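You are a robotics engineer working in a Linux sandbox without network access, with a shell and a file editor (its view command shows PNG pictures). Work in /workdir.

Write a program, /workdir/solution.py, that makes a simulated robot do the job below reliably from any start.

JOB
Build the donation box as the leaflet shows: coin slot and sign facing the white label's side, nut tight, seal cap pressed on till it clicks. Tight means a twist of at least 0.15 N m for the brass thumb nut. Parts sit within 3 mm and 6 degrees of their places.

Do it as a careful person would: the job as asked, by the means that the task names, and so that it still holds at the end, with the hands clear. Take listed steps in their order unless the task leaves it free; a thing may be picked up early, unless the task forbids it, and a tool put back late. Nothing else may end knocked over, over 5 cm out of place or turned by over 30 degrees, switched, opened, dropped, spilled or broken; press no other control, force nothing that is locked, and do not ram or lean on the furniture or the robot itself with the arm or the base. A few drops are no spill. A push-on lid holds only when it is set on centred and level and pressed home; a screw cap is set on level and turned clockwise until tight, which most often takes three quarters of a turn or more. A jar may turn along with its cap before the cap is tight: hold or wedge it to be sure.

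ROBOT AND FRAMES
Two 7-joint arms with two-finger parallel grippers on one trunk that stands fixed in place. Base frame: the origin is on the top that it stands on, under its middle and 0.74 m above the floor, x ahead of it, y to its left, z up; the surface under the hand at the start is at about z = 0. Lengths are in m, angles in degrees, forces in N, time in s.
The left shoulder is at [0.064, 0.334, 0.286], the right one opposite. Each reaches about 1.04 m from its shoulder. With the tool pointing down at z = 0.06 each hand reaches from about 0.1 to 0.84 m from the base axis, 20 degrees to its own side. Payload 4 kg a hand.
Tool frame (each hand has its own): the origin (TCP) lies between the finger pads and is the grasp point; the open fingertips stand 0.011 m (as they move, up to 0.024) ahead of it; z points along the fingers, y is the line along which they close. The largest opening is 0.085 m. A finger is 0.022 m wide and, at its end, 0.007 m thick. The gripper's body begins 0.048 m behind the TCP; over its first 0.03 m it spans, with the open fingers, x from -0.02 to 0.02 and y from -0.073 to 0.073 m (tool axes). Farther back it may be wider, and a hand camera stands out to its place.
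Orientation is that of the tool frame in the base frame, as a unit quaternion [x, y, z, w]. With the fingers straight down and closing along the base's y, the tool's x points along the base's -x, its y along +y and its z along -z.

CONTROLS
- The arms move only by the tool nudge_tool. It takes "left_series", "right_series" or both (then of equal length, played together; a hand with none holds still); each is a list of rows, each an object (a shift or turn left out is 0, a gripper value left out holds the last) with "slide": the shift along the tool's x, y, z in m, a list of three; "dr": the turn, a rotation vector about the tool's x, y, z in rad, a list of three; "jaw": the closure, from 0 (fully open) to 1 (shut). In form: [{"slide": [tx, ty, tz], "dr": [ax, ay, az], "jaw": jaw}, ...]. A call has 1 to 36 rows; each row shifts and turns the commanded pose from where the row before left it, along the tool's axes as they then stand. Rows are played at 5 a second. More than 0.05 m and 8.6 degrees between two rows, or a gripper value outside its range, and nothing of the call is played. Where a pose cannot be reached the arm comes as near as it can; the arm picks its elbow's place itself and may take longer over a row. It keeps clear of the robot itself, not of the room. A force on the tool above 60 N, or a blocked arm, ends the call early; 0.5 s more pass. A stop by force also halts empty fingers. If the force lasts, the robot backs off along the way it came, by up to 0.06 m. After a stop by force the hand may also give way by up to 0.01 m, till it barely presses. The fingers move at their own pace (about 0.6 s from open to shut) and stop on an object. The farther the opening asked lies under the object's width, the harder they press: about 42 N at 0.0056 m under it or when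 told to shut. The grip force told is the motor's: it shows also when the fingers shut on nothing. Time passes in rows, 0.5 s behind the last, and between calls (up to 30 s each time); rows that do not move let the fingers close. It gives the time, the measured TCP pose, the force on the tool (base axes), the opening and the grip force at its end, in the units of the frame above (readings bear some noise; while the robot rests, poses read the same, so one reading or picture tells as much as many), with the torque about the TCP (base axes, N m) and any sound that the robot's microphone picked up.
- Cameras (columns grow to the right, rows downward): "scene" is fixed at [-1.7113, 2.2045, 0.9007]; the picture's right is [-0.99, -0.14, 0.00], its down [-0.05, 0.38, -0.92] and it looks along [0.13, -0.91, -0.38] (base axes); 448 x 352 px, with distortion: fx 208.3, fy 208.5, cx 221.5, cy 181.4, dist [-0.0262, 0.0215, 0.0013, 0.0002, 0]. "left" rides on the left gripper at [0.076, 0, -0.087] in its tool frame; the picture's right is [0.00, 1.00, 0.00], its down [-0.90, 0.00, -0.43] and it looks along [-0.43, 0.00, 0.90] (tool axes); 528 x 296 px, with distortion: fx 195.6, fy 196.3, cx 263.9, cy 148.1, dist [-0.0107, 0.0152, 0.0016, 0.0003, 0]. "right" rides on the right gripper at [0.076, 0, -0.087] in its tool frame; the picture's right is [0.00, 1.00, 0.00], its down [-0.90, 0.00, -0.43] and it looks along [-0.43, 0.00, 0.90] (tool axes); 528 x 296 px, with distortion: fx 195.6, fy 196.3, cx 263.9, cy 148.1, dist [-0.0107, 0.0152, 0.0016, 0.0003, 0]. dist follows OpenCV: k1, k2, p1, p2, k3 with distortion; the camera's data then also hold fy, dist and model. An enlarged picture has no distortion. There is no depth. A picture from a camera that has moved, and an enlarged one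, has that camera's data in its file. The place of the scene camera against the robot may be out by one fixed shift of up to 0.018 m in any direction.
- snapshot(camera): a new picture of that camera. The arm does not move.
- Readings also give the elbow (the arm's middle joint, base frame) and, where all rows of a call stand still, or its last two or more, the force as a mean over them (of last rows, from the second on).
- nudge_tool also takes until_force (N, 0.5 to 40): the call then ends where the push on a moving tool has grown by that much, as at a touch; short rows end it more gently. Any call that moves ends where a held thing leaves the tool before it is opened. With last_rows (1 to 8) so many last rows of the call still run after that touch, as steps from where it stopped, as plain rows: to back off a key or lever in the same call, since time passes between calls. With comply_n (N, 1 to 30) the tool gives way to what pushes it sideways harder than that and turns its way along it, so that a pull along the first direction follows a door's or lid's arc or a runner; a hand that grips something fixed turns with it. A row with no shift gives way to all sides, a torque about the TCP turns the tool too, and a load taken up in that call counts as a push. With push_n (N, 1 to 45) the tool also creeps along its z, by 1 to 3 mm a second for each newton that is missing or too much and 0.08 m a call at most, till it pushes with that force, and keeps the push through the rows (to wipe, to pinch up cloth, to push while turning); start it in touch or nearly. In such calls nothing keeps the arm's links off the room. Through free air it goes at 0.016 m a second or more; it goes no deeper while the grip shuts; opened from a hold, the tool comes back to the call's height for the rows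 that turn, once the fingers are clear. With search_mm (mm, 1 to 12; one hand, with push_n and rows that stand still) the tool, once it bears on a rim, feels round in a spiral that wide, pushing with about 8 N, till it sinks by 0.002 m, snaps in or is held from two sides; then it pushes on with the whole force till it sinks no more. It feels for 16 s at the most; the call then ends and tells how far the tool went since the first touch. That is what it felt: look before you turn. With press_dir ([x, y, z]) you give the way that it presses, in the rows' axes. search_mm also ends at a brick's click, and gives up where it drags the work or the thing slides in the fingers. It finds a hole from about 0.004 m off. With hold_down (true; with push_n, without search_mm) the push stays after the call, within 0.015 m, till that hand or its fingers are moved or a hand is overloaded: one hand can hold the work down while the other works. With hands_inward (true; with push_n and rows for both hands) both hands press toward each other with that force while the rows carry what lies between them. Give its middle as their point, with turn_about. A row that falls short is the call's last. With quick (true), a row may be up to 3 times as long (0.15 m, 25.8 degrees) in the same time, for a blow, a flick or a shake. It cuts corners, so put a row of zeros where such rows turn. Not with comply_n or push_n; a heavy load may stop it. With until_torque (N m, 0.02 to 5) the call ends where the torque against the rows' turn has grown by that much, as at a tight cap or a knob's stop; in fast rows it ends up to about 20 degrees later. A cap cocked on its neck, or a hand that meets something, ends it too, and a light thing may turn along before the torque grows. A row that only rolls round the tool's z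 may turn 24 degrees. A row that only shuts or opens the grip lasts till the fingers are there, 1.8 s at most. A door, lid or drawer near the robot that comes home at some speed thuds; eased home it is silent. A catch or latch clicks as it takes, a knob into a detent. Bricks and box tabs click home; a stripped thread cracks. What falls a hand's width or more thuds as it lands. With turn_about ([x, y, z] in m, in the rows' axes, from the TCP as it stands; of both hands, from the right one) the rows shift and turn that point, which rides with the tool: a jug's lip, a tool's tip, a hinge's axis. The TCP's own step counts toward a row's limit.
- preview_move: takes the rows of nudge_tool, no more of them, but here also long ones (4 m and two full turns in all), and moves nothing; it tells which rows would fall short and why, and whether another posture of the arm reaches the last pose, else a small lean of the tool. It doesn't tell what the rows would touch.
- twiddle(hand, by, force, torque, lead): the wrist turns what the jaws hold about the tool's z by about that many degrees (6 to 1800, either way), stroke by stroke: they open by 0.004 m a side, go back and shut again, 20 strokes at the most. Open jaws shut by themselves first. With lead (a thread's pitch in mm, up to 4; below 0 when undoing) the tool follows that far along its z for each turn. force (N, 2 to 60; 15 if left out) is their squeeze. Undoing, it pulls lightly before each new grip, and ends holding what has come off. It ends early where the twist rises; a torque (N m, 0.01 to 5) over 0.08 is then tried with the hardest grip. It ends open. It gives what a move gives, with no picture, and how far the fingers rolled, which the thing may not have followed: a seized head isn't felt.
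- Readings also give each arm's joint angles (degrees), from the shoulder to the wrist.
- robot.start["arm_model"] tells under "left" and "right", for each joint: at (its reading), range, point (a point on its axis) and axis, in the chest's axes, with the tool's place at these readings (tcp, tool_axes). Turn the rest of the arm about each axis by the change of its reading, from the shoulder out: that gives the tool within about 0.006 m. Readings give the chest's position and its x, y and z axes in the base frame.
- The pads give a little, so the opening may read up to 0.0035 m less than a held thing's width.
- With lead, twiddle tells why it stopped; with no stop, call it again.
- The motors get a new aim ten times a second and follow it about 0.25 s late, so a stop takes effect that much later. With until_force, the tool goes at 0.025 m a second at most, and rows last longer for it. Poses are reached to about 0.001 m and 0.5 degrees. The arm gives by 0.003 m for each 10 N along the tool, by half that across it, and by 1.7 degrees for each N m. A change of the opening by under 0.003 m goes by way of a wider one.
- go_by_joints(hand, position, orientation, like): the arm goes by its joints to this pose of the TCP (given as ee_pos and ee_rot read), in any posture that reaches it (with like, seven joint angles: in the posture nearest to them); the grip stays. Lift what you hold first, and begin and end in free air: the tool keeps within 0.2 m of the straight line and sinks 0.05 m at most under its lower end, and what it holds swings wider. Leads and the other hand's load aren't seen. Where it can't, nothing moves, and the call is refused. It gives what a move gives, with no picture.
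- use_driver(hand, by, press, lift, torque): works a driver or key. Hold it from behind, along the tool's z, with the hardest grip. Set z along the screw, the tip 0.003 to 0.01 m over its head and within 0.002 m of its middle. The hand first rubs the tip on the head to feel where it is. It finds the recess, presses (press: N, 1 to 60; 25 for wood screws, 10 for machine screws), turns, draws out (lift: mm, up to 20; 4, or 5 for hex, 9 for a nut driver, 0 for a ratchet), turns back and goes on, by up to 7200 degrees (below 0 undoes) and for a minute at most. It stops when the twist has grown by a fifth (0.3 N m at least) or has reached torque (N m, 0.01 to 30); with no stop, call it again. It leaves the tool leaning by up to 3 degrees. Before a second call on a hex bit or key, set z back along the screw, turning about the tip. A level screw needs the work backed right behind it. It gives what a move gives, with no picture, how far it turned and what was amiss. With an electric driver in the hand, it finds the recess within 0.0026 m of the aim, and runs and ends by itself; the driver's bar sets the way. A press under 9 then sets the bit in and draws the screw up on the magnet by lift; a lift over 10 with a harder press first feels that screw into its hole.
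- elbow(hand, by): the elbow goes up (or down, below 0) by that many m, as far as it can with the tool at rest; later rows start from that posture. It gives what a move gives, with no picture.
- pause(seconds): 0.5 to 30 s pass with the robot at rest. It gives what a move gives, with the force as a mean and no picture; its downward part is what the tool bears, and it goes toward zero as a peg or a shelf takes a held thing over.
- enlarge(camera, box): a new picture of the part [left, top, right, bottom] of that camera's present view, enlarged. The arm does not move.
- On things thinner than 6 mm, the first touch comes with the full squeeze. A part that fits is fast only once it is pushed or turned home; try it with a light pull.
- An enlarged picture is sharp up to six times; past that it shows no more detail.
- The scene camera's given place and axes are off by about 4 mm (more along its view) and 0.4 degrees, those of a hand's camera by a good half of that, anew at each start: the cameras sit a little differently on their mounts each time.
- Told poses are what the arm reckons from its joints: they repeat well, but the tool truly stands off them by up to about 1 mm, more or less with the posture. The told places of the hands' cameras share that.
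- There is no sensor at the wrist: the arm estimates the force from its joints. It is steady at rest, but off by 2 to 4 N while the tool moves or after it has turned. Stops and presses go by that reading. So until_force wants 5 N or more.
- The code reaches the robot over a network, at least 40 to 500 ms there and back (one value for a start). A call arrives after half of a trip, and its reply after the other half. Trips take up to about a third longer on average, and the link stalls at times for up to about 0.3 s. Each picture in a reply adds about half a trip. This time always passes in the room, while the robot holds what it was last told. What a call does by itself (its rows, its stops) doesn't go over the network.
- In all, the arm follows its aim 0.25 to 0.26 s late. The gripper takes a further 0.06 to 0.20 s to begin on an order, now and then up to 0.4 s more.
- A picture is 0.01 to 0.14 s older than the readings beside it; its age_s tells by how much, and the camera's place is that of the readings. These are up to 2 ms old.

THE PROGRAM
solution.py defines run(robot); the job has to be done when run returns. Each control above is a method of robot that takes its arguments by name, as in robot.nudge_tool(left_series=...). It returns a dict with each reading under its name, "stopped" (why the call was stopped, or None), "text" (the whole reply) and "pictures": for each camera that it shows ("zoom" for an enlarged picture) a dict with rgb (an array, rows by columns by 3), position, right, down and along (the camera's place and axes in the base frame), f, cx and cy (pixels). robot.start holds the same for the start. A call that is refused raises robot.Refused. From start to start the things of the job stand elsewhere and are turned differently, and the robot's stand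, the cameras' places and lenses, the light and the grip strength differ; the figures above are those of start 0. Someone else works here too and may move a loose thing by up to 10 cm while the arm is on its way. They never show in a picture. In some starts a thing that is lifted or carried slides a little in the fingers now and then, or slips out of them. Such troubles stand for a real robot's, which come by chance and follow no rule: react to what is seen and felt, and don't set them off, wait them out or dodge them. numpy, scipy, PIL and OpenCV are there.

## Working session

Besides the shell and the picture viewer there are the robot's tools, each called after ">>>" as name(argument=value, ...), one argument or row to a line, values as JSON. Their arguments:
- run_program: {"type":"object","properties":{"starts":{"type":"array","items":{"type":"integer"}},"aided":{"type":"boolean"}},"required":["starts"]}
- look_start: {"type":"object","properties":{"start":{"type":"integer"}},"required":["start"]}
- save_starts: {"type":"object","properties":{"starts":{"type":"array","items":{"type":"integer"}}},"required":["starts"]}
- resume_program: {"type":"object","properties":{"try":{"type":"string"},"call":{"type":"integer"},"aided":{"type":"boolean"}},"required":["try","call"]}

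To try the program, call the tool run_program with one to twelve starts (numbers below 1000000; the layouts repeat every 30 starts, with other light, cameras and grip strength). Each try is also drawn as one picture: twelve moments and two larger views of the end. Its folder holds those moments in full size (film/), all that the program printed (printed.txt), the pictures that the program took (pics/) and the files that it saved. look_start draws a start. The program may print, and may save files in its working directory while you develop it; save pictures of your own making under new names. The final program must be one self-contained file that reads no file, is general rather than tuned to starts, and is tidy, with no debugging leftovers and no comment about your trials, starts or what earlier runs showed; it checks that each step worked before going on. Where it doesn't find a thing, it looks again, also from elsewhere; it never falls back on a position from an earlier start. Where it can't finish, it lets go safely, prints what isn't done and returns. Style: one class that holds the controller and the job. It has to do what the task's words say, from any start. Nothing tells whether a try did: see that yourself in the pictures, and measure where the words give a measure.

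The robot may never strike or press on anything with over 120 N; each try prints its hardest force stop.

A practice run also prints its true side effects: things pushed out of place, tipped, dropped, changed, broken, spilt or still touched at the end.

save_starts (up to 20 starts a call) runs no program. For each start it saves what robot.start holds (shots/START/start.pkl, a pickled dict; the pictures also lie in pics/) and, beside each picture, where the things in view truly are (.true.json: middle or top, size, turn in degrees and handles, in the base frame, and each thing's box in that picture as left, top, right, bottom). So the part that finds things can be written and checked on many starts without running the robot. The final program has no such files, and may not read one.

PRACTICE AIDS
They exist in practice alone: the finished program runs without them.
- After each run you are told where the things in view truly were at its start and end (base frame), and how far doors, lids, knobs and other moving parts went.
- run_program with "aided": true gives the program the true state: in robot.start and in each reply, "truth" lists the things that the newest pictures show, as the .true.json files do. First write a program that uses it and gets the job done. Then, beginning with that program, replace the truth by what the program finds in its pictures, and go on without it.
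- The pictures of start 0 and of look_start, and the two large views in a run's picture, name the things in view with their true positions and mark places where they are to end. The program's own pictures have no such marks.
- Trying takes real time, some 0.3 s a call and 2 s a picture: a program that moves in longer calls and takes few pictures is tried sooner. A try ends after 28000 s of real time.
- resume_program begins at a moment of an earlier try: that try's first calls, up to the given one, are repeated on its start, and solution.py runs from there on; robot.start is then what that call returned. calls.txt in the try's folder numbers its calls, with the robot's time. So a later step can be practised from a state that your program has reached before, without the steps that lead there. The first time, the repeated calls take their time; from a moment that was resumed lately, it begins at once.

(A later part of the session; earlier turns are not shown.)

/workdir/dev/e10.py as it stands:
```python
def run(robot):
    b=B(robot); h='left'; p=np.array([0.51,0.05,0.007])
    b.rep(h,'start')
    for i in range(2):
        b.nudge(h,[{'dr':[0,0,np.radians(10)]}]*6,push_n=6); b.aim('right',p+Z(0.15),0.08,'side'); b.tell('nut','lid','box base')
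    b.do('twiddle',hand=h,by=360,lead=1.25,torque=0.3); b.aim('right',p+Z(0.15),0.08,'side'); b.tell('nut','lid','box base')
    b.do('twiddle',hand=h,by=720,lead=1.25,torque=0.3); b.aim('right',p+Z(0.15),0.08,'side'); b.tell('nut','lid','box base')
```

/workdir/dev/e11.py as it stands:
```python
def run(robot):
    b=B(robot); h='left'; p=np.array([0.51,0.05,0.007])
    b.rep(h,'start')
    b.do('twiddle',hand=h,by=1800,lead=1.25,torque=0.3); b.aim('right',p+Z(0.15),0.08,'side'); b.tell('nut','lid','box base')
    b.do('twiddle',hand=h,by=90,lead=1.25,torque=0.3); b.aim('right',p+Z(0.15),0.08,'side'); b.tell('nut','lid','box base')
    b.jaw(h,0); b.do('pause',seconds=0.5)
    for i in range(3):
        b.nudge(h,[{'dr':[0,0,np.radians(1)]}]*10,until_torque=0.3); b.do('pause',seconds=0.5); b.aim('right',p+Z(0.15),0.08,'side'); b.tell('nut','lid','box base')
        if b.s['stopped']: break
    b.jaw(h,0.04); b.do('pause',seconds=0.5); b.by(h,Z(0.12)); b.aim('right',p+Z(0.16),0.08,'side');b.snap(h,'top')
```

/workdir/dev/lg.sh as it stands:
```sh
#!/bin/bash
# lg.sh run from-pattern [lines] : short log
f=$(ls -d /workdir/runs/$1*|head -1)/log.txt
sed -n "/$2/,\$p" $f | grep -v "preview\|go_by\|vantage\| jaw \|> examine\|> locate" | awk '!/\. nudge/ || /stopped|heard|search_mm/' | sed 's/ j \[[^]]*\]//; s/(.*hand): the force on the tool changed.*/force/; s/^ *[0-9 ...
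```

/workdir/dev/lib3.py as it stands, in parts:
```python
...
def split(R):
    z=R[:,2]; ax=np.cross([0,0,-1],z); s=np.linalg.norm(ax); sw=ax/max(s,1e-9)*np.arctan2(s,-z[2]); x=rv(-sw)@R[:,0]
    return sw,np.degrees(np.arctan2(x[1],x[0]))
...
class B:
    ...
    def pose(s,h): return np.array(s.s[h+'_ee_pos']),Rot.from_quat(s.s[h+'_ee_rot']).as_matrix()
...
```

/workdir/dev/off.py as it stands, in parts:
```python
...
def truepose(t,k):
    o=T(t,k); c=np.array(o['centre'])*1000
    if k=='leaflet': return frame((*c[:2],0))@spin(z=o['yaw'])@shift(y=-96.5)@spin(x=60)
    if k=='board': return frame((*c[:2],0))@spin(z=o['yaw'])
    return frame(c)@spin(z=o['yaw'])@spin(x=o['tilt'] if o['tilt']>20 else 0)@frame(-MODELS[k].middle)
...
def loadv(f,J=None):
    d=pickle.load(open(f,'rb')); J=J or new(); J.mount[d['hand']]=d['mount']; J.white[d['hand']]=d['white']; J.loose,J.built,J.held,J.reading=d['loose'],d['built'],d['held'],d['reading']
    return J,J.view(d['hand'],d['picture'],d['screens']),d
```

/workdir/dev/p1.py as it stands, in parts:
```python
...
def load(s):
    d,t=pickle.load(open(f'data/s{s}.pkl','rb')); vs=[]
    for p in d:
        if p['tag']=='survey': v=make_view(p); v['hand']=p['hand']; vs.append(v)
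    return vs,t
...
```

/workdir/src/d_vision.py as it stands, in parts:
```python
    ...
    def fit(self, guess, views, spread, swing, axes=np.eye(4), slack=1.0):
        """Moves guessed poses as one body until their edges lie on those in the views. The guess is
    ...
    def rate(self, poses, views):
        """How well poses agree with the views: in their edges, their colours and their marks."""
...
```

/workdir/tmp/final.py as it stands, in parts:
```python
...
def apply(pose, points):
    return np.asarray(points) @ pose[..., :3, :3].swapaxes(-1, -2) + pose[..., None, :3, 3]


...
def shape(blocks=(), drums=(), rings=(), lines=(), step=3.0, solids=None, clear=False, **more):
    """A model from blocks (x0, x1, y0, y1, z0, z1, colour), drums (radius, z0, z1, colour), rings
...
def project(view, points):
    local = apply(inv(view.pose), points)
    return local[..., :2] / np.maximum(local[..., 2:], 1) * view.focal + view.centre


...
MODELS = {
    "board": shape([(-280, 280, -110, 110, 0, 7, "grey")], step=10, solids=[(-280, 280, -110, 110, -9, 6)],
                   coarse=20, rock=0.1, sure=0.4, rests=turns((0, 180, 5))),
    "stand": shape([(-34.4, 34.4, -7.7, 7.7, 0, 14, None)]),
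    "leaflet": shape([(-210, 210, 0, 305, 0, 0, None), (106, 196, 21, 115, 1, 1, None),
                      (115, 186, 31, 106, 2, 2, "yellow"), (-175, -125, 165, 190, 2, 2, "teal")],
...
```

```bash
cd /workdir; W=200 dev/lg.sh 027_start13 "> add lid" 75
```

```text
#94 > add lid
#100 search lid 2 72 e0.76 c0.98 m0.47 s2.0 =1.39 at[304,-197,19] t0.2 ERR[-0.5,-1.3,-0.7] y-0.1 t0.2 | 0.98(179) 0.98(180) 0.98(180) 0.98(179) 0.72(90) 2s
#100 > pick lid
#105 approach left True lean 0.0 grip [0,2,30] [0,-0,-1]
#105 > close_in left lid
#106 rate lid e0.63 c0.97 m0.43 s1.0 =1.25 at[305,-196,20] t0.2 ERR[0.9,0.2,-0.5] y-0.4 t0.2
#112 > insert
#116 > line_up 76
#118 rate base+case e0.60 c0.91 m0.00 s0.7 =1.05 at[300,60,96] t0.3 ERR[-0.1,0.5,0.3] y0.1 t0.3
#118 rate lid e0.65 c0.98 m0.46 s1.7 =1.27 at[300,59,222] t0.5 ERR[0.6,0.6,-0.7] y0.1 t0.5
#118 in hand [0.1,0.8,0.1] [0.3,-0.4,0.2]
#122 . nudge l 9 {'until_force': 8} [300.9,60.4,163.6] F [0,0,0] stopped in row 9 force
#122 height 0.7
#122 > release
#126 > accept lid
#126 rate base+case e0.64 c0.86 m0.00 s0.5 =1.00 at[300,60,96] t0.4 ERR[0,0.2,-0.4] y0.3 t0.4
#126 rate lid e0.61 c0.96 m0.46 s1.9 =1.22 at[301,60,147] t1.2 ERR[1.8,-0,0.2] y-0.1 t1.2
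#126 rate lid e0.60 c0.95 m0.46 s1.9 =1.22 at[301,60,148] t1.0 ERR[1.8,-0.2,0.5] y-0.2 t1.0
#129 > add nut
#135 search nut 2 50 e0.78 c0.98 m0.00 s2.0 =1.26 at[178,40,14] t1.1 ERR[-0.4,1.9,1.3] y-0.0 t1.1 | 0.82(93) 0.82(177) 0.75(96) 0.74(72) 0.74(66) 1s
#135 > pick nut
#140 approach right True lean 1.0 grip [0,0,40] [0,-0,-1]
#140 > close_in right nut
#141 rate nut e0.66 c0.96 m0.00 s1.0 =1.15 at[176,37,15] t0.7 ERR[-1.6,-0.6,1.7] y0.0 t0.7
#145 > insert
#149 > line_up 55
#151 rate base+case+lid e0.59 c0.99 m0.45 s0.8 =1.22 at[298,59,95] t0.5 ERR[-2,-1.2,-0.6] y-0.0 t0.5
#151 rate nut e0.73 c0.98 m0.00 s1.8 =1.22 at[301,59,219] t0.9 ERR[-0.9,-1.8,-1.1] y0.3 t0.9
#151 in hand [-0.8,0.4,-2.4] [0.3,0.6,-0]
#153 . nudge r 7 {'until_force': 8} [299.3,58.9,196.5] F [-1,-1,2] stopped in row 7 force
#153 height 1.5
#153 > release
#157 > accept nut
#157 rate base+case+lid e0.55 c0.97 m0.44 s0.8 =1.16 at[298,59,95] t0.4 ERR[-2.3,-1,-0.9] y0.1 t0.4
#157 rate nut e0.70 c0.96 m0.00 s1.9 =1.18 at[299,59,167] t0.9 ERR[-1.4,-1.1,0.2] y0.1 t0.9
#157 rate nut e0.69 c0.96 m0.00 s2.0 =1.17 at[299,59,168] t1.0 ERR[-1.4,-1,0.6] y0.1 t1.0
#161 > tighten
#164 approach left True lean 0.0 grip [0,0,40] [0,-0,-1]
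#164 > close_in left nut
#165 rate nut e0.64 c0.97 m0.00 s1.0 =1.12 at[301,60,167] t0.8 ERR[1.2,0,-0.4] y0.1 t0.8
#170 . twidd l 0 {'by': 1800} [300.2,60.3,191.4] F [-2,2,-1] fingers rolled: 910.0 strokes: 6
#171 . twidd l 0 {'by': 1800} [299.8,60.1,190] F [-3,1,-2] fingers rolled: 720.0 strokes: 5
#172 . twidd l 0 {'by': 1800} [299.8,61.3,188.3] F [-2,2,-1] fingers rolled: 720.0 strokes: 5
#173 . twidd l 0 {'by': 1440} [299.6,59.8,192.2] F [-2,1,-3] fingers rolled: 720.0 strokes: 5
#174 . twidd l 0 {'by': 1800} [299.3,58.5,197.7] F [-1,1,-1] fingers rolled: 360.0 strokes: 3 stopped: the grip shut on nothing
#175 . twidd l 0 {'by': 1800} [299.1,60.4,201.4] F [-2,1,-2] fingers rolled: 646.0 strokes: 8
#181 > accept nut
#181 rate base+case+lid e0.64 c1.00 m0.46 s0.8 =1.28 at[299,60,95] t0.4 ERR[-0.9,0.2,-0.8] y-0.1 t0.4
#181 rate nut e0.72 c0.97 m0.00 s1.8 =1.20 at[300,60,160] t1.6 ERR[0,-0,-0.1] y-0.1 t1.6
#181 rate nut e0.72 c0.97 m0.00 s1.8 =1.20 at[300,60,160] t1.7 ERR[-0.1,-0,0.2] y-0.1 t1.7
#181 !! tighten the nut is not tight
#181 > regain 1
#192 rate base+case+lid+nut e0.64 c0.99 m0.47 s1.1 =1.28 at[299,61,95] t0.2 ERR[-0.7,1.3,-1.1] y-0.3 t0.2
#194 > tighten
#197 approach left True lean 0.0 grip [0,0,40] [0,-0,-1]
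#197 > close_in left nut
#198 rate nut e0.69 c0.96 m0.00 s0.9 =1.17 at[300,62,159] t0.4 ERR[0.2,1.8,-1.3] y-0.3 t0.4
#203 . twidd l 0 {'by': 1031} [299.8,59.7,190.2] F [-1,3,-2] fingers rolled: 757.0 strokes: 6 stopped: the twist at the wrist rose to the torque asked for
#204 . twidd l 0 {'by': 1800} [300.1,59.9,197.7] F [-1,3,-3] fingers rolled: 780.0 strokes: 5
#205 . twidd l 0 {'by': 1800} [299.8,60.5,201.7] F [-2,3,-2] fingers rolled: 900.0 strokes: 6
#206 . twidd l 0 {'by': 1800} [299.9,61.3,206.1] F [-2,2,-4] fingers rolled: 900.0 strokes: 6
#207 . twidd l 0 {'by': 1800} [299.8,61.5,205.8] F [-1,3,-2] fingers rolled: 434.0 strokes: 7
#208 . twidd l 0 {'by': 1800} [299.4,61.5,205.9] F [-1,2,-2] fingers rolled: 107.0 strokes: 3 stopped: it turns too hard,or the strokes slip,at about 0.12 N m
#214 > accept nut
#214 rate base+case+lid e0.64 c1.00 m0.46 s0.9 =1.28 at[299,61,96] t0.4 ERR[-0.7,-0.4,-0.3] y-0.6 t0.4
#214 rate nut e0.69 c0.98 m0.00 s1.8 =1.18 at[300,61,160] t0.9 ERR[0.3,-0,0.4] y0.4 t0.9
#214 rate nut e0.69 c0.98 m0.00 s1.8 =1.18 at[300,61,161] t0.9 ERR[0.3,-0,0.6] y0.4 t0.9
#214 !! tighten the nut is not tight
#214 > regain 2
#225 rate base+case+lid+nut e0.64 c0.99 m0.47 s1.1 =1.28 at[300,62,95] t0.2 ERR[-0.4,0.6,-0.9] y-0.9 t0.2
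#227 > tighten
#230 approach left True lean 0.0 grip [0,0,40] [0,-0,-1]
#230 > close_in left nut
#231 rate nut e0.71 c0.96 m0.00 s0.9 =1.19 at[300,62,159] t0.2 ERR[0.3,1.2,-1.5] y0.1 t0.2
#237 . twidd l 0 {'by': 625} [300.1,60.1,189.1] F [-2,2,-1] fingers rolled: 625.0 strokes: 4
```

```bash
cd /workdir; grep -A12 "#165 " runs/027_start13/log.txt | cut -c1-190 | sed 's/ j \[[^]]*\]//' | head -9; grep -l twiddle dev/*.py; grep -h -B6 -A6 "twiddle" $(ls -t $(grep -l twiddle dev/e*.py) | head -1) | cut -c1-220; grep -h -i "rolled\|twid" runs/01*/printed.txt | cut -c1-260 | head -20
```

```text
 327.1 #165   rate nut e0.64 c0.97 m0.00 s1.0 =1.12 at[301.0, 60.0, 167.0] t0.8 ERR[1.2, 0.0, -0.4] y0.1 t0.8
 328.0 #166   . nudge l 1  [302.8, 61.3, 244.5] F [-1.0, -0.0, 0.0]
 328.8 #167   . nudge l 1  [302.4, 59.7, 243.7] F [0.0, -0.0, -0.0]
 331.3 #168   . nudge l 6 {'until_force': 8} [301.5, 59.8, 193.6] F [-0.0, 0.0, 1.0]
 333.0 #169   . jaw l 26.4
 395.7 #170  . twidd l 0 {'by': 1800} [300.2, 60.3, 191.4] F [-2.0, 2.0, -1.0] fingers rolled: 910.0 strokes: 6
 455.2 #171  . twidd l 0 {'by': 1800} [299.8, 60.1, 190.0] F [-3.0, 1.0, -2.0] fingers rolled: 720.0 strokes: 5
 518.9 #172  . twidd l 0 {'by': 1800} [299.8, 61.3, 188.3] F [-2.0, 2.0, -1.0] fingers rolled: 720.0 strokes: 5
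 586.5 #173  . twidd l 0 {'by': 1440} [299.6, 59.8, 192.2] F [-2.0, 1.0, -3.0] fingers rolled: 720.0 strokes: 5
dev/e10.py
dev/e11.py
dev/e12.py
def run(robot):
    b=B(robot); h='left'; p=np.array([0.51,0.05,0.007])
    for tq in (0.3,0.3,0.45):
        b.do('twiddle',hand=h,by=360,lead=1.25,torque=tq,force=25); b.aim('right',p+Z(0.15),0.08,'side'); b.tell('nut','lid','box base')
```

```bash
cd /workdir; dev/lg.sh 027_start13 "> add cap" 50;  dev/lg.sh 027_start18 "> pick case" 22
```

```text
#381 > add cap
#388 search cap 2 34 e0.79 c0.98 m0.00 s2.0 =1.28 at[487,186,3] t0.1 ERR[1.3,0.3,-5.8] y-0.0 t0.1 | 1.19(180) 0.94(81) 0.92(89) 0.87(90) 0.78(96) 1s
#388 > pick cap
#391 approach left True lean 0.0 grip [0,0,34] [0,-0,-1]
#391 > close_in left cap
#392 rate cap e0.77 c0.97 m0.00 s1.0 =1.25 at[486,186,6] t0.4 ERR[-0,0.4,-3.2] y-0.4 t0.4
#396 > insert
#400 > line_up 34
#402 rate base+case+lid+nut e0.56 c0.99 m0.36 s0.8 =1.17 at[299,63,95] t0.3 ERR[-0.9,0,-1.5] y-0.6 t0.3
#402 rate cap e0.76 c0.90 m0.00 s1.3 =1.21 at[299,63,218] t0.3 ERR[-1.1,1,-1.5] y-0.3 t-0.7
#402 in hand [-0.9,0.5,1.7] [0,-0,0]
#406 . nudge l 4 {'until_force': 8} [300.3,62.2,206.1] F [-0,1,-3] heard: snap stopped in row 4 force
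#406 height 1.6
#406 > press_cap
#406 > release
#410 > accept cap
#410 rate base+case+lid+nut e0.59 c0.97 m0.45 s0.8 =1.21 at[299,63,94] t0.3 ERR[-0.7,-0,-1.6] y-0.6 t0.3
#410 rate cap e0.79 c0.97 m0.00 s2.0 =1.28 at[300,63,183] t0.3 ERR[-0.2,0.1,-0.7] y0.4 t0.3
#410 rate cap e0.79 c0.97 m0.00 s2.0 =1.27 at[300,63,184] t0.4 ERR[-0.1,0,-0.5] y0.4 t0.4
#414 > add sign
#422 search sign 2 108 e0.74 c0.88 m0.33 s1.8 =1.28 at[384,-140,56] t0.0 ERR[-1.1,-1.2,0.5] y-0.1 t0.0 | 0.98(180) 0.94(180) 0.88(180) 0.74(111) 0.72(133) 2s
#422 > pick sign
#425 approach right True lean 0.0 grip [-0,-0,96] [0,0,-1]
#425 > close_in right sign
#426 rate sign e0.86 c0.70 m0.00 s0.9 =1.21 at[384,-141,56] t0.5 ERR[-1.4,-1.8,0.5] y0.0 t0.5
#431 > insert
#435 > line_up 36
#437 rate base+case+lid+nut+cap e0.62 c0.97 m0.39 s0.9 =1.22 at[298,62,95] t0.5 ERR[-1.7,-1,-1.2] y-0.8 t0.5
#437 rate sign e0.75 c0.70 m0.00 s1.4 =1.10 at[331,63,228] t5.1 ERR[-1.1,2.1,-1.1] y0.1 t5.1
#437 in hand [-9.8,-1.1,-1] [-0.3,5.8,-0]
#442 rate base+case+lid+nut+cap e0.64 c0.97 m0.38 s0.9 =1.24 at[299,62,95] t0.6 ERR[-1.5,-1,-1] y-0.8 t0.6
#442 rate sign e0.73 c0.70 m0.00 s1.4 =1.08 at[331,57,229] t3.5 ERR[-1.2,2.1,-1.9] y-0.1 t-2.5
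#442 in hand [-13.4,-1.4,-1.3] [-0.6,9.9,0.1]
#446 . nudge r 5 {'until_force': 8} [331.9,61,251.3] F [0,-0,3] stopped in row 5 force
#446 height 6.3
#447 . nudge r 5 {'search_mm': 5} [333.8,66.9,247.7] F [-1,-3,8] the right tool went since the first touch: [0.0018,0.0054,-0.0032]
#448 . nudge r 1 {'until_force': 8} [333.8,66.7,247.6] F [-0,0,-1] stopped in row 1 force
#448 height 2.6
#448 > release
#452 > accept sign
#452 rate base+case+lid+nut+cap e0.60 c0.94 m0.38 s0.9 =1.19 at[299,61,95] t0.7 ERR[-1.2,-0.6,-0.5] y-0.9 t0.7
#452 rate sign e0.76 c0.70 m0.00 s1.8 =1.11 at[332,57,196] t4.0 ERR[-0.3,2.2,-5.1] y-0.2 t-11.0
#452 rate sign e0.77 c0.70 m0.00 s1.8 =1.12 at[332,56,201] t4.4 ERR[-0.5,1.2,0.4] y-0.2 t-10.6
#452 !! add the sign does not sit on its seat
#452 > regain 1
#464 rate base+case+lid+nut+cap e0.60 c0.94 m0.47 s1.1 =1.21 at[299,63,96] t0.4 ERR[-0.6,1.2,-0.1] y-0.8 t0.4
#466 > add sign
#474 search sign 2 108 e0.29 c0.99 m0.00 s1.8 =0.79 BAD at[302,66,242] t4.4 ERR[-30.2,10.8,40.7] y89.5 t-10.6 | 0.78(95) 0.71(95) 0.66(93) 0.61(50) 0.54(54) 4s
#60 > pick case
#63 approach left True lean 30.0 grip [12,-39,108] [-0.5,0,-0.87]
#63 > close_in left case
#64 rate case e0.07 c0.70 m0.00 s0.9 =0.42 BAD at[355,42,61] t0.1 ERR[29.4,-94.1,-1] y4.6 t0.1
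#64 !! close_in the case is not where it was
#64 > regain 1
#74 rate base e0.70 c0.86 m0.40 s2.0 =1.25 at[299,-92,96] t1.1 ERR[-1,-1.7,0.3] y0.2 t1.1
#76 > add case
#83 search case 2 30 e0.23 c0.70 m0.00 s2.0 =0.58 BAD at[387,12,47] t87.7 ERR[60.9,-124.2,-15.3] y-1.1 t87.7 | 0.57(52) 0.57(87) 0.56(89) 0.53(84) 0.49(75) 2s
#83 search case 2 2000 e0.27 c0.70 m0.00 s1.9 =0.62 BAD at[399,56,62] t83.0 ERR[73.1,-80.3,-0.4] y-38.2 t83.0 | 0.60(86) 0.59(85) 0.56(55) 0.54(84) 0.51(94) 6s
#93 search case 3 30 e0.47 c0.70 m0.00 s2.8 =0.82 at[326,137,60] t0.3 ERR[0.1,0.6,-1.6] y-0.5 t0.3 | 0.70(169) 0.66(78) 0.65(89) 0.59(123) 0.57(82) 3s
#99 search case 2 30 e0.54 c0.70 m0.00 s2.0 =0.89 at[326,135,62] t0.1 ERR[0.4,-0.9,-0.2] y-0.4 t0.1 | 0.74(90) 0.70(81) 0.65(90) 0.56(31) 0.55(90) 2s
#99 > pick case
#104 approach right True lean 30.0 grip [12,-39,108] [-0.5,0,-0.87]
#104 > close_in right case
#105 rate case e0.50 c0.70 m0.00 s0.9 =0.85 at[326,134,61] t0.3 ERR[0.1,-2.1,-0.5] y-0.1 t0.3
#110 > insert
#112 > regain 2
#118 rate base e0.71 c1.00 m0.00 s1.9 =1.21 at[300,-90,96] t0.7 ERR[0.1,-0.3,-0.3] y-0.3 t0.7
#120 > add case
#120 > insert
#122 > regain 3
```

```bash
cd /workdir; grep -l "twiddle" runs/0[01]*/calls.txt; for r in $(grep -l "twiddle" runs/0[01]*/calls.txt); do grep -i -B1 -A3 "twid\|rolled" $(dirname $r)/printed.txt | cut -c1-330 | head -24; done; grep -h "twiddle" dev/e10.py dev/e11.py | cut -c1-250; sed -n '/#237 /,/> add cap/p' runs/027_start13/log.txt | grep "twidd\|nudge.*until" | sed 's/ j \[[^]]*\]//' | cut -c1-190
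```

```text
runs/013_start15/calls.txt
runs/014_start15/calls.txt
runs/015_start15/calls.txt
runs/016_start15/calls.txt
runs/017_start15/calls.txt
runs/018_start15/calls.txt
runs/019_start15/calls.txt
    b.do('twiddle',hand=h,by=360,lead=1.25,torque=0.3); b.aim('right',p+Z(0.15),0.08,'side'); b.tell('nut','lid','box base')
    b.do('twiddle',hand=h,by=720,lead=1.25,torque=0.3); b.aim('right',p+Z(0.15),0.08,'side'); b.tell('nut','lid','box base')
    b.do('twiddle',hand=h,by=1800,lead=1.25,torque=0.3); b.aim('right',p+Z(0.15),0.08,'side'); b.tell('nut','lid','box base')
    b.do('twiddle',hand=h,by=90,lead=1.25,torque=0.3); b.aim('right',p+Z(0.15),0.08,'side'); b.tell('nut','lid','box base')
1248.7 #237  . twidd l 0 {'by': 625} [300.1, 60.1, 189.1] F [-2.0, 2.0, -1.0] fingers rolled: 625.0 strokes: 4
1293.4 #238  . twidd l 0 {'by': 1664} [299.4, 61.1, 190.3] F [-1.0, 2.0, -0.0] fingers rolled: 255.0 strokes: 4 stopped: the twist at the wrist rose to the torque asked for
1348.5 #239  . twidd l 0 {'by': 1800} [299.7, 60.4, 197.6] F [-0.0, -0.0, 0.0] fingers rolled: 480.0 strokes: 4 stopped: the grip shut on nothing
1420.1 #240  . twidd l 0 {'by': 1800} [299.9, 61.9, 201.8] F [-2.0, 1.0, -2.0] fingers rolled: 900.0 strokes: 8
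1505.0 #241  . twidd l 0 {'by': 1800} [299.6, 61.5, 206.5] F [-2.0, 2.0, -1.0] fingers rolled: 892.0 strokes: 7
1567.7 #242  . twidd l 0 {'by': 1800} [299.6, 62.0, 206.5] F [-2.0, 2.0, -2.0] fingers rolled: 316.0 strokes: 6
1623.9 #268   . nudge l 6 {'until_force': 8} [299.1, 62.1, 185.6] F [1.0, -1.0, -1.0]
1688.0 #270  . twidd l 0 {'by': 835} [299.8, 61.0, 189.6] F [-0.0, -1.0, -2.0] fingers rolled: 520.0 strokes: 8
1754.3 #271  . twidd l 0 {'by': 1787} [299.4, 61.1, 191.9] F [-0.0, -0.0, -1.0] fingers rolled: 477.0 strokes: 8
1822.9 #272  . twidd l 0 {'by': 1800} [301.0, 61.3, 197.5] F [1.0, -1.0, -1.0] fingers rolled: 442.0 strokes: 6 stopped: the grip shut on nothing
1887.5 #273  . twidd l 0 {'by': 1800} [299.9, 61.5, 201.7] F [-1.0, 0.0, -3.0] fingers rolled: 1000.0 strokes: 6
1958.9 #274  . twidd l 0 {'by': 1800} [300.2, 61.7, 205.8] F [-1.0, -1.0, -3.0] fingers rolled: 900.0 strokes: 6
2019.8 #275  . twidd l 0 {'by': 1800} [300.1, 61.5, 205.9] F [-0.0, -2.0, -2.0] fingers rolled: 298.0 strokes: 6
2069.7 #302   . nudge l 6 {'until_force': 8} [300.2, 63.7, 185.6] F [0.0, -1.0, 1.0]
2148.3 #304  . twidd l 0 {'by': 915} [299.3, 61.8, 189.6] F [0.0, 2.0, 1.0] fingers rolled: 699.0 strokes: 7
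2181.0 #305  . twidd l 0 {'by': 1800} [299.6, 62.2, 190.8] F [-0.0, 0.0, -1.0] fingers rolled: 185.0 strokes: 4 stopped: the twist at the wrist rose to the torque asked for
2247.5 #306  . twidd l 0 {'by': 1800} [299.5, 61.1, 193.0] F [1.0, 1.0, 1.0] fingers rolled: 478.0 strokes: 8
2289.9 #307  . twidd l 0 {'by': 1800} [299.4, 61.2, 197.5] F [2.0, 0.0, 1.0] fingers rolled: 350.0 strokes: 3 stopped: the grip shut on nothing
2351.6 #308  . twidd l 0 {'by': 1800} [299.7, 62.5, 201.3] F [-3.0, 2.0, -1.0] fingers rolled: 900.0 strokes: 6
2422.7 #309  . twidd l 0 {'by': 1800} [299.2, 61.3, 204.9] F [-2.0, 2.0, -2.0] fingers rolled: 900.0 strokes: 6
2480.9 #335   . nudge l 5 {'until_force': 8} [300.2, 62.4, 186.7] F [0.0, -0.0, 0.0]
2514.9 #337  . twidd l 0 {'by': 1142} [299.9, 62.4, 188.8] F [0.0, 0.0, -0.0] fingers rolled: 283.0 strokes: 4 stopped: the twist at the wrist rose to the torque asked for
2579.4 #338  . twidd l 0 {'by': 1688} [299.8, 62.1, 192.0] F [1.0, -0.0, -2.0] fingers rolled: 598.0 strokes: 6
2639.9 #339  . twidd l 0 {'by': 1800} [299.6, 61.8, 198.9] F [-1.0, 0.0, -2.0] fingers rolled: 470.0 strokes: 8
2711.6 #340  . twidd l 0 {'by': 1800} [299.6, 61.9, 201.9] F [-2.0, 1.0, -2.0] fingers rolled: 900.0 strokes: 6
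2783.1 #341  . twidd l 0 {'by': 1800} [300.0, 62.8, 206.3] F [-2.0, 1.0, -3.0] fingers rolled: 900.0 strokes: 6
2807.8 #342  . twidd l 0 {'by': 1800} [300.0, 62.7, 209.3] F [0.0, 0.0, -1.0] fingers rolled: 71.0 strokes: 2 stopped: the grip shut on nothing
2862.7 #368   . nudge l 5 {'until_force': 8} [300.4, 63.3, 186.4] F [-1.0, 0.0, -0.0]
2933.7 #370  . twidd l 0 {'by': 1101} [299.5, 62.1, 190.6] F [-1.0, 0.0, -2.0] fingers rolled: 705.0 strokes: 6 stopped: the twist at the wrist rose to the torque asked for
2976.2 #371  . twidd l 0 {'by': 1800} [299.8, 62.3, 192.8] F [-1.0, 0.0, -1.0] fingers rolled: 270.0 strokes: 5 stopped: the twist at the wrist rose to the torque asked for
```

```bash
cd /workdir; for r in 013 014 015; do echo == $r; grep -n twiddle runs/${r}_start15/calls.txt | tr '\n' ';'; echo; cut -c1-260 runs/${r}_start15/printed.txt | tail -22; done; cat dev/e10.py | cut -c1-200 | tail -12
```

```text
== 013
81:81 173.5 s twiddle;83:83 232.9 s twiddle;
== 014
81:81 173.5 s twiddle;83:83 232.9 s twiddle;84:84 295.4 s twiddle;86:86 316.9 s twiddle;
== 015
81:81 173.5 s twiddle;83:83 232.9 s twiddle;84:84 295.4 s twiddle;86:86 316.9 s twiddle;
def run(robot):
    b=B(robot); h='left'; p=np.array([0.51,0.05,0.007])
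    b.rep(h,'start')
    for i in range(2):
        b.nudge(h,[{'dr':[0,0,np.radians(10)]}]*6,push_n=6); b.aim('right',p+Z(0.15),0.08,'side'); b.tell('nut','lid','box base')
    b.do('twiddle',hand=h,by=360,lead=1.25,torque=0.3); b.aim('right',p+Z(0.15),0.08,'side'); b.tell('nut','lid','box base')
    b.do('twiddle',hand=h,by=720,lead=1.25,torque=0.3); b.aim('right',p+Z(0.15),0.08,'side'); b.tell('nut','lid','box base')
```

```bash
cd /workdir; cat > solution.py <<'E'
import numpy as np
def run(robot):
    h='left'; L=open('log.txt','w'); S={'r':robot.start}
    def rep(tag,r):
        S['r']=r
        print(tag,round(r['clock'],1),np.round(np.array(r[h+'_ee_pos'])*1000,1),'j7',r[h+'_joint angles'][6],'F',np.round(r[h+'_wrist_force'],0),'M',r[h+'_moment'],'gap',r[h+'_finger_gap'],r[h+'_grip_force'],(r['stopped'] or '')[:60],[l for l in r['text'].split('\n') if 'heard' in l] or '',file=L,flush=True); return r
    def nud(tag,rows,**k): return rep(tag,robot.nudge_tool(left_series=rows,**k))
    def roll(tag,deg,step=23,lead=0,**k):
        n=int(abs(deg)//step)+1
        return nud(tag,[{'dr':[0,0,float(np.radians(deg/n))],'slide':[0,0,lead*deg/n/360000]}]*n,**k)
    def tell():
        for t in robot.snapshot(camera=h).get('truth',[]):
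            if 'thumb' in t['name'] or 'box base' in t['name'] or 'slot' in t['name']: print('   ',t['name'],t['centre'],t['yaw'],t['tilt'],end='',file=L)
        print(file=L,flush=True)
    rep('start',robot.start); tell()
    for i in range(11):
        nud('open',[{'jaw':1-38/85}])
        roll('back',-140-S['r'][h+'_joint angles'][6])
        nud('shut',[{'jaw':1}])
        try: r=roll('turn',280,lead=1.25,until_torque=0.12)
        except robot.Refused as e: print(e,file=L); r=roll('turn',280,until_torque=0.12); nud('dn',[{'slide':[0,0,0.001]}])
        if i%3==0 or r['stopped']: tell()
        if r['stopped']: break
    for tq in (0.15,0.22,0.3,0.4):
        rep('pause',robot.pause(seconds=0.5))
        nud('open',[{'jaw':1-38/85}])
        roll('back',-40-S['r'][h+'_joint angles'][6]); roll('fwd',4)
        nud('shut',[{'jaw':1}])
        roll(f'slow{tq}',50,step=1.5,until_torque=tq); tell()
    rep('pause',robot.pause(seconds=0.5))
    nud('open',[{'jaw':1-38/85}])
E
```

```text
(no output)
```

>>> resume_program(
  try="027_start13",
  call=169,
  aided=true,
)

```text
start 13: the program ran to its end; ended at 410 s after 45 calls; force stops 0; side effects: none; picture: runs/028_start13/film.png
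truly, at the start (base frame, m): donation box base middle [0.3, 0.06, 0.096], turned -90.0 degrees; clear coin case middle [0.355, 0.192, 0.062], turned -84.0 degrees; coin slot lid middle [0.304, -0.196, 0.02], turned -142.0 degrees; appeal sign middle [0.385, -0.14, 0.055], turned -90.0 degrees; red seal cap middle [0.486, 0.186, 0.009], turned 114.0 degrees; donation box leaflet middle [0.626, 0.246, 0.133], turned -92.0 degrees; grey work board middle [0.335, 0.06, 0.011], turned -90.0 degrees
truly, at the end (base frame, m): donation box base middle [0.3, 0.06, 0.096], turned -90.0 degrees; clear coin case middle [0.301, 0.06, 0.086], turned -90.0 degrees; coin slot lid middle [0.3, 0.059, 0.147], turned -90.0 degrees; appeal sign middle [0.385, -0.14, 0.055], turned -90.0 degrees; brass thumb nut middle [0.3, 0.06, 0.165], turned 157.0 degrees; red seal cap middle [0.486, 0.186, 0.009], turned 114.0 degrees; grey work board middle [0.335, 0.06, 0.011], turned -90.0 degrees; donation box leaflet middle [0.626, 0.246, 0.133], turned -92.0 degrees
```

```bash
cd /workdir; sed 's/  */ /g' runs/028*/log.txt | cut -c1-170
```

```text
start 333.0 [300. 59.7 193.8] j7 24.9 F [-3. 0. 1.] M [-0.07, -0.13, 0.3] gap 0.0264 21.7 
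 donation box base [0.3, 0.06, 0.096] -90.0 0 coin slot lid [0.3, 0.06, 0.147] -89.0 0 brass thumb nut [0.3, 0.06, 0.167] 163.0 0
open 334.1 [301.5 59.2 193.4] j7 24.9 F [-0. 0. 0.] M [-0.04, -0.34, 0.21] gap 0.0376 0.0 
back 336.8 [301.6 59.2 194.2] j7 -89.0 F [-0. 0. -1.] M [-0.11, -0.14, -0.01] gap 0.0376 0.1 
shut 337.8 [299.9 59.9 194. ] j7 -88.7 F [-3. 2. 0.] M [-0.16, -0.31, 0.29] gap 0.0269 21.6 
turn 342.1 [300.7 59.9 193.3] j7 101.6 F [-7. 3. -1.] M [-0.02, -0.22, -0.4] gap 0.0269 21.6 
 donation box base [0.3, 0.06, 0.096] -90.0 0 coin slot lid [0.3, 0.059, 0.147] -89.0 0 brass thumb nut [0.3, 0.06, 0.167] -117.0 0
open 344.0 [300.6 59.9 193.3] j7 101.7 F [-3. 0. -1.] M [-0.23, -0.33, -0.39] gap 0.0384 0.0 
back 347.9 [301.1 59. 192.8] j7 -35.2 F [-0. -1. 0.] M [0.03, 0.07, -0.17] gap 0.0384 0.0 
shut 349.1 [300.6 60.1 192.8] j7 -35.2 F [-2. 2. 1.] M [0.08, 0.09, -0.11] gap 0.0269 21.9 
turn 353.4 [301.1 60.4 192.4] j7 136.0 F [-7. 5. 1.] M [0.03, -0.22, -0.31] gap 0.0269 21.5 
open 355.2 [301.9 60.2 192.3] j7 136.4 F [-2. 1. -0.] M [-0.14, -0.34, -0.16] gap 0.0381 0.2 
back 359.5 [301.6 59.2 191.5] j7 -45.6 F [-0. -1. 1.] M [0.05, -0.04, -0.07] gap 0.0381 0.1 
shut 360.5 [300.5 60.1 192. ] j7 -45.8 F [-2. 1. 2.] M [0.17, 0.08, -0.08] gap 0.0264 22.0 
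turn 361.5 [300.6 59.9 191.9] j7 -40.3 F [-0. 2. 1.] M [-0.2, 0.04, -0.09] gap 0.0264 22.0 stopped in row 2 (left hand): the torque grew by the amount 
 donation box base [0.3, 0.06, 0.096] -90.0 0 coin slot lid [0.3, 0.059, 0.147] -90.0 0 brass thumb nut [0.3, 0.06, 0.165] -53.0 0
pause 362.7 [300.6 59.9 191.9] j7 -40.3 F [0. 2. 1.] M [-0.18, -0.05, -0.1] gap 0.0264 21.7 
open 363.9 [300.6 59.9 191.9] j7 -40.3 F [-0. 2. 1.] M [-0.13, 0.02, 0.2] gap 0.0376 0.1 
back 364.6 [300.6 59.9 191.8] j7 -40.3 F [-0. 1. 1.] M [-0.06, 0.08, 0.16] gap 0.0376 0.0 
fwd 365.4 [300.6 60. 191.6] j7 -37.0 F [-1. 1. 1.] M [-0.24, -0.08, 0.15] gap 0.0376 0.0 
shut 366.6 [300.5 59.9 191.7] j7 -37.0 F [-1. 1. 1.] M [-0.21, -0.01, 0.0] gap 0.0264 21.7 
slow0.15 367.5 [300.5 59.8 191.7] j7 -36.3 F [ 0. 0. -0.] M [0.14, -0.25, 0.0] gap 0.0264 21.8 stopped in row 2 (left hand): the torque grew by the amount 
 donation box base [0.3, 0.06, 0.096] -90.0 0 coin slot lid [0.3, 0.059, 0.147] -90.0 0 brass thumb nut [0.3, 0.06, 0.165] -54.0 0
pause 368.7 [300.5 59.8 191.7] j7 -36.3 F [ 0. 0. -0.] M [0.13, -0.23, -0.02] gap 0.0264 21.8 
open 369.7 [300.5 59.8 191.7] j7 -36.3 F [ 0. 0. -0.] M [0.15, -0.16, 0.04] gap 0.0381 0.0 
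back 370.4 [300.7 59.9 191.8] j7 -39.4 F [ 1. -0. -0.] M [0.12, 0.13, 0.12] gap 0.0381 0.1 
fwd 371.2 [300.4 59.6 191. ] j7 -36.4 F [ 0. -0. -1.] M [0.14, -0.05, 0.03] gap 0.0381 0.0 
shut 372.2 [300.5 59.6 191.1] j7 -36.4 F [ 1. 0. -0.] M [0.17, 0.14, 0.06] gap 0.0264 21.0 
slow0.22 381.6 [300.4 59.4 190.9] j7 5.6 F [ 1. -1. 0.] M [0.13, 0.13, 0.09] gap 0.0264 22.0 
 donation box base [0.3, 0.06, 0.096] -90.0 0 coin slot lid [0.3, 0.059, 0.147] -90.0 0 brass thumb nut [0.3, 0.06, 0.165] -105.0 0
pause 382.7 [300.4 59.4 190.9] j7 5.6 F [ 0. -1. 0.] M [0.19, 0.09, 0.09] gap 0.0264 21.5 
open 383.7 [300.4 59.4 190.9] j7 5.6 F [ 1. -1. -0.] M [0.15, 0.29, 0.16] gap 0.0381 0.1 
back 384.9 [300.4 59.8 191.7] j7 -15.7 F [ 0. 0. -0.] M [-0.1, 0.0, -0.15] gap 0.0381 0.0 
fwd 385.7 [300.5 59.5 191.4] j7 -12.9 F [ 1. 0. -1.] M [-0.21, 0.23, -0.04] gap 0.0381 0.1 
shut 386.7 [300.4 59.7 191.5] j7 -12.9 F [ 1. 1. -0.] M [-0.2, 0.26, 0.0] gap 0.0269 21.7 
slow0.3 395.2 [300.5 59.4 191.3] j7 25.7 F [-2. 2. 1.] M [-0.07, -0.23, -0.08] gap 0.0264 22.2 
 donation box base [0.3, 0.06, 0.096] -90.0 0 coin slot lid [0.3, 0.059, 0.147] -90.0 0 brass thumb nut [0.3, 0.06, 0.165] -154.0 0
pause 396.4 [300.5 59.4 191.3] j7 25.7 F [-2. 2. 1.] M [-0.06, -0.25, -0.1] gap 0.0264 21.5 
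open 397.4 [300.5 59.4 191.3] j7 25.7 F [-2. 1. 1.] M [-0.07, -0.26, -0.13] gap 0.0381 0.1 
back 398.8 [300.7 59.9 191.2] j7 -13.8 F [-0. 0. -0.] M [0.17, -0.11, -0.02] gap 0.0381 0.1 
fwd 399.6 [300. 59.8 191.1] j7 -10.1 F [-1. 0. 1.] M [0.1, -0.11, -0.09] gap 0.0381 0.0 
shut 400.7 [300.3 59.8 191.4] j7 -10.2 F [-1. -0. 0.] M [0.12, 0.03, 0.01] gap 0.0269 21.5 
slow0.4 408.1 [300.3 59.5 191.2] j7 29.6 F [-1. 0. 0.] M [-0.1, -0.07, -0.03] gap 0.0269 21.6 
 donation box base [0.3, 0.06, 0.096] -90.0 0 coin slot lid [0.3, 0.059, 0.147] -90.0 0 brass thumb nut [0.3, 0.06, 0.165] 157.0 0
pause 409.3 [300.3 59.5 191.2] j7 29.6 F [-1. -0. 0.] M [-0.01, -0.1, -0.05] gap 0.0269 21.5 
open 410.2 [300.3 59.5 191.2] j7 29.5 F [-0. -0. -0.] M [-0.02, -0.14, 0.11] gap 0.0381 0.1 
```

```bash
cd /workdir; sed -n '/#110 *> insert/,/regain 2/p' runs/027_start18/log.txt | cut -c1-200 | head -6; cat > tmp/q6.py <<'E'
exec(open('dev/off.py').read())
# sweep the base's dimensions against views in which truth is known
V=[]
for f in sorted(glob.glob('runs/02[567]*/v*.pkl')):
    d=pickle.load(open(f,'rb'))
    if d['built'] or d['held'] or 'dist' in d['picture'] or not any('box base' in n for n in d['truth']): continue
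    J,v,d=loadv(f); P=truepose(d['truth'],'base'); P[2,3]=7
    px=project(v,apply(P,MODELS['base'].corners))
    if px.min()<0 or (px>v.rgb.shape[1::-1]).any(): continue
    V.append((J,v,P,d))
print(len(V))
def mk(h=55.3,z0=2.5,z1=23.4,ph=36.5,pz=32,rz=178,l0=4,l1=21.4,lw=47.2):
    MODELS['base']=shape([(-h,h,-h,h,z0,z1,'teal'),(-ph,ph,-ph,ph,z1,pz,'teal'),(-lw,lw,-h-.5,-h-.5,l0,l1,'pale')],[(3.9,pz,rz,None)],sure=.4,mark='pale',solids=[(-56,56,-56,56,0,24)])
def sc(**k):
    mk(**k); r=[];S=[]
    for J,v,P,d in V:
        J.random=np.random.default_rng(0); p,t=J.fit({'base':P},[v],0.01,0.01); r.append(J.rate(p,t).edges)
        s=(t[0].centre-v.centre)/v.focal*norm(v.pose[:3,3]-P[:3,3]); up=project(v,P[None,:3,3]+(0,0,1))[0]-project(v,P[None,:3,3])[0]; up=up/v.focal*norm(v.pose[:3,3]-P[:3,3]); S.append((s@up,up@up))
    S=np.sum(S,0); return f'{np.mean(r):.3f}(dz {S[0]/S[1]:.1f})'
for k,vals in dict(h=(54.8,55.3,55.8,56.3),z0=(0,1,2.5),z1=(21.5,22.5,23.4,24.2),ph=(36,36.5,37),pz=(30,31,32),rz=(175,176.5,178,179.5)).items():
    print(k,[f'{x}:{sc(**{k:x})}' for x in vals],flush=True)
E
python3 tmp/q6.py
```

```text
 251.8 #110  > insert
 257.6 #112   . nudge r 25  [292.5, -52.2, 318.4] F [1.0, -0.0, 0.0] j [45, 0, -26, 111, 31, 62, -85]
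 257.6 #112    !! take_vantage no camera can get a view of the case
 257.6 #112 > regain 2
36
h ['54.8:0.705(dz -1.6)', '55.3:0.715(dz -1.6)', '55.8:0.697(dz -1.3)', '56.3:0.662(dz -0.9)']
z0 ['0:0.701(dz -1.5)', '1:0.707(dz -1.1)', '2.5:0.715(dz -1.6)']
z1 ['21.5:0.714(dz -0.8)', '22.5:0.720(dz -1.2)', '23.4:0.715(dz -1.6)', '24.2:0.707(dz -1.8)']
ph ['36:0.719(dz -1.6)', '36.5:0.715(dz -1.6)', '37:0.701(dz -1.4)']
pz ['30:0.712(dz -0.9)', '31:0.714(dz -1.4)', '32:0.715(dz -1.6)']
rz ['175:0.712(dz -1.6)', '176.5:0.714(dz -1.6)', '178:0.715(dz -1.6)', '179.5:0.711(dz -1.6)']
```

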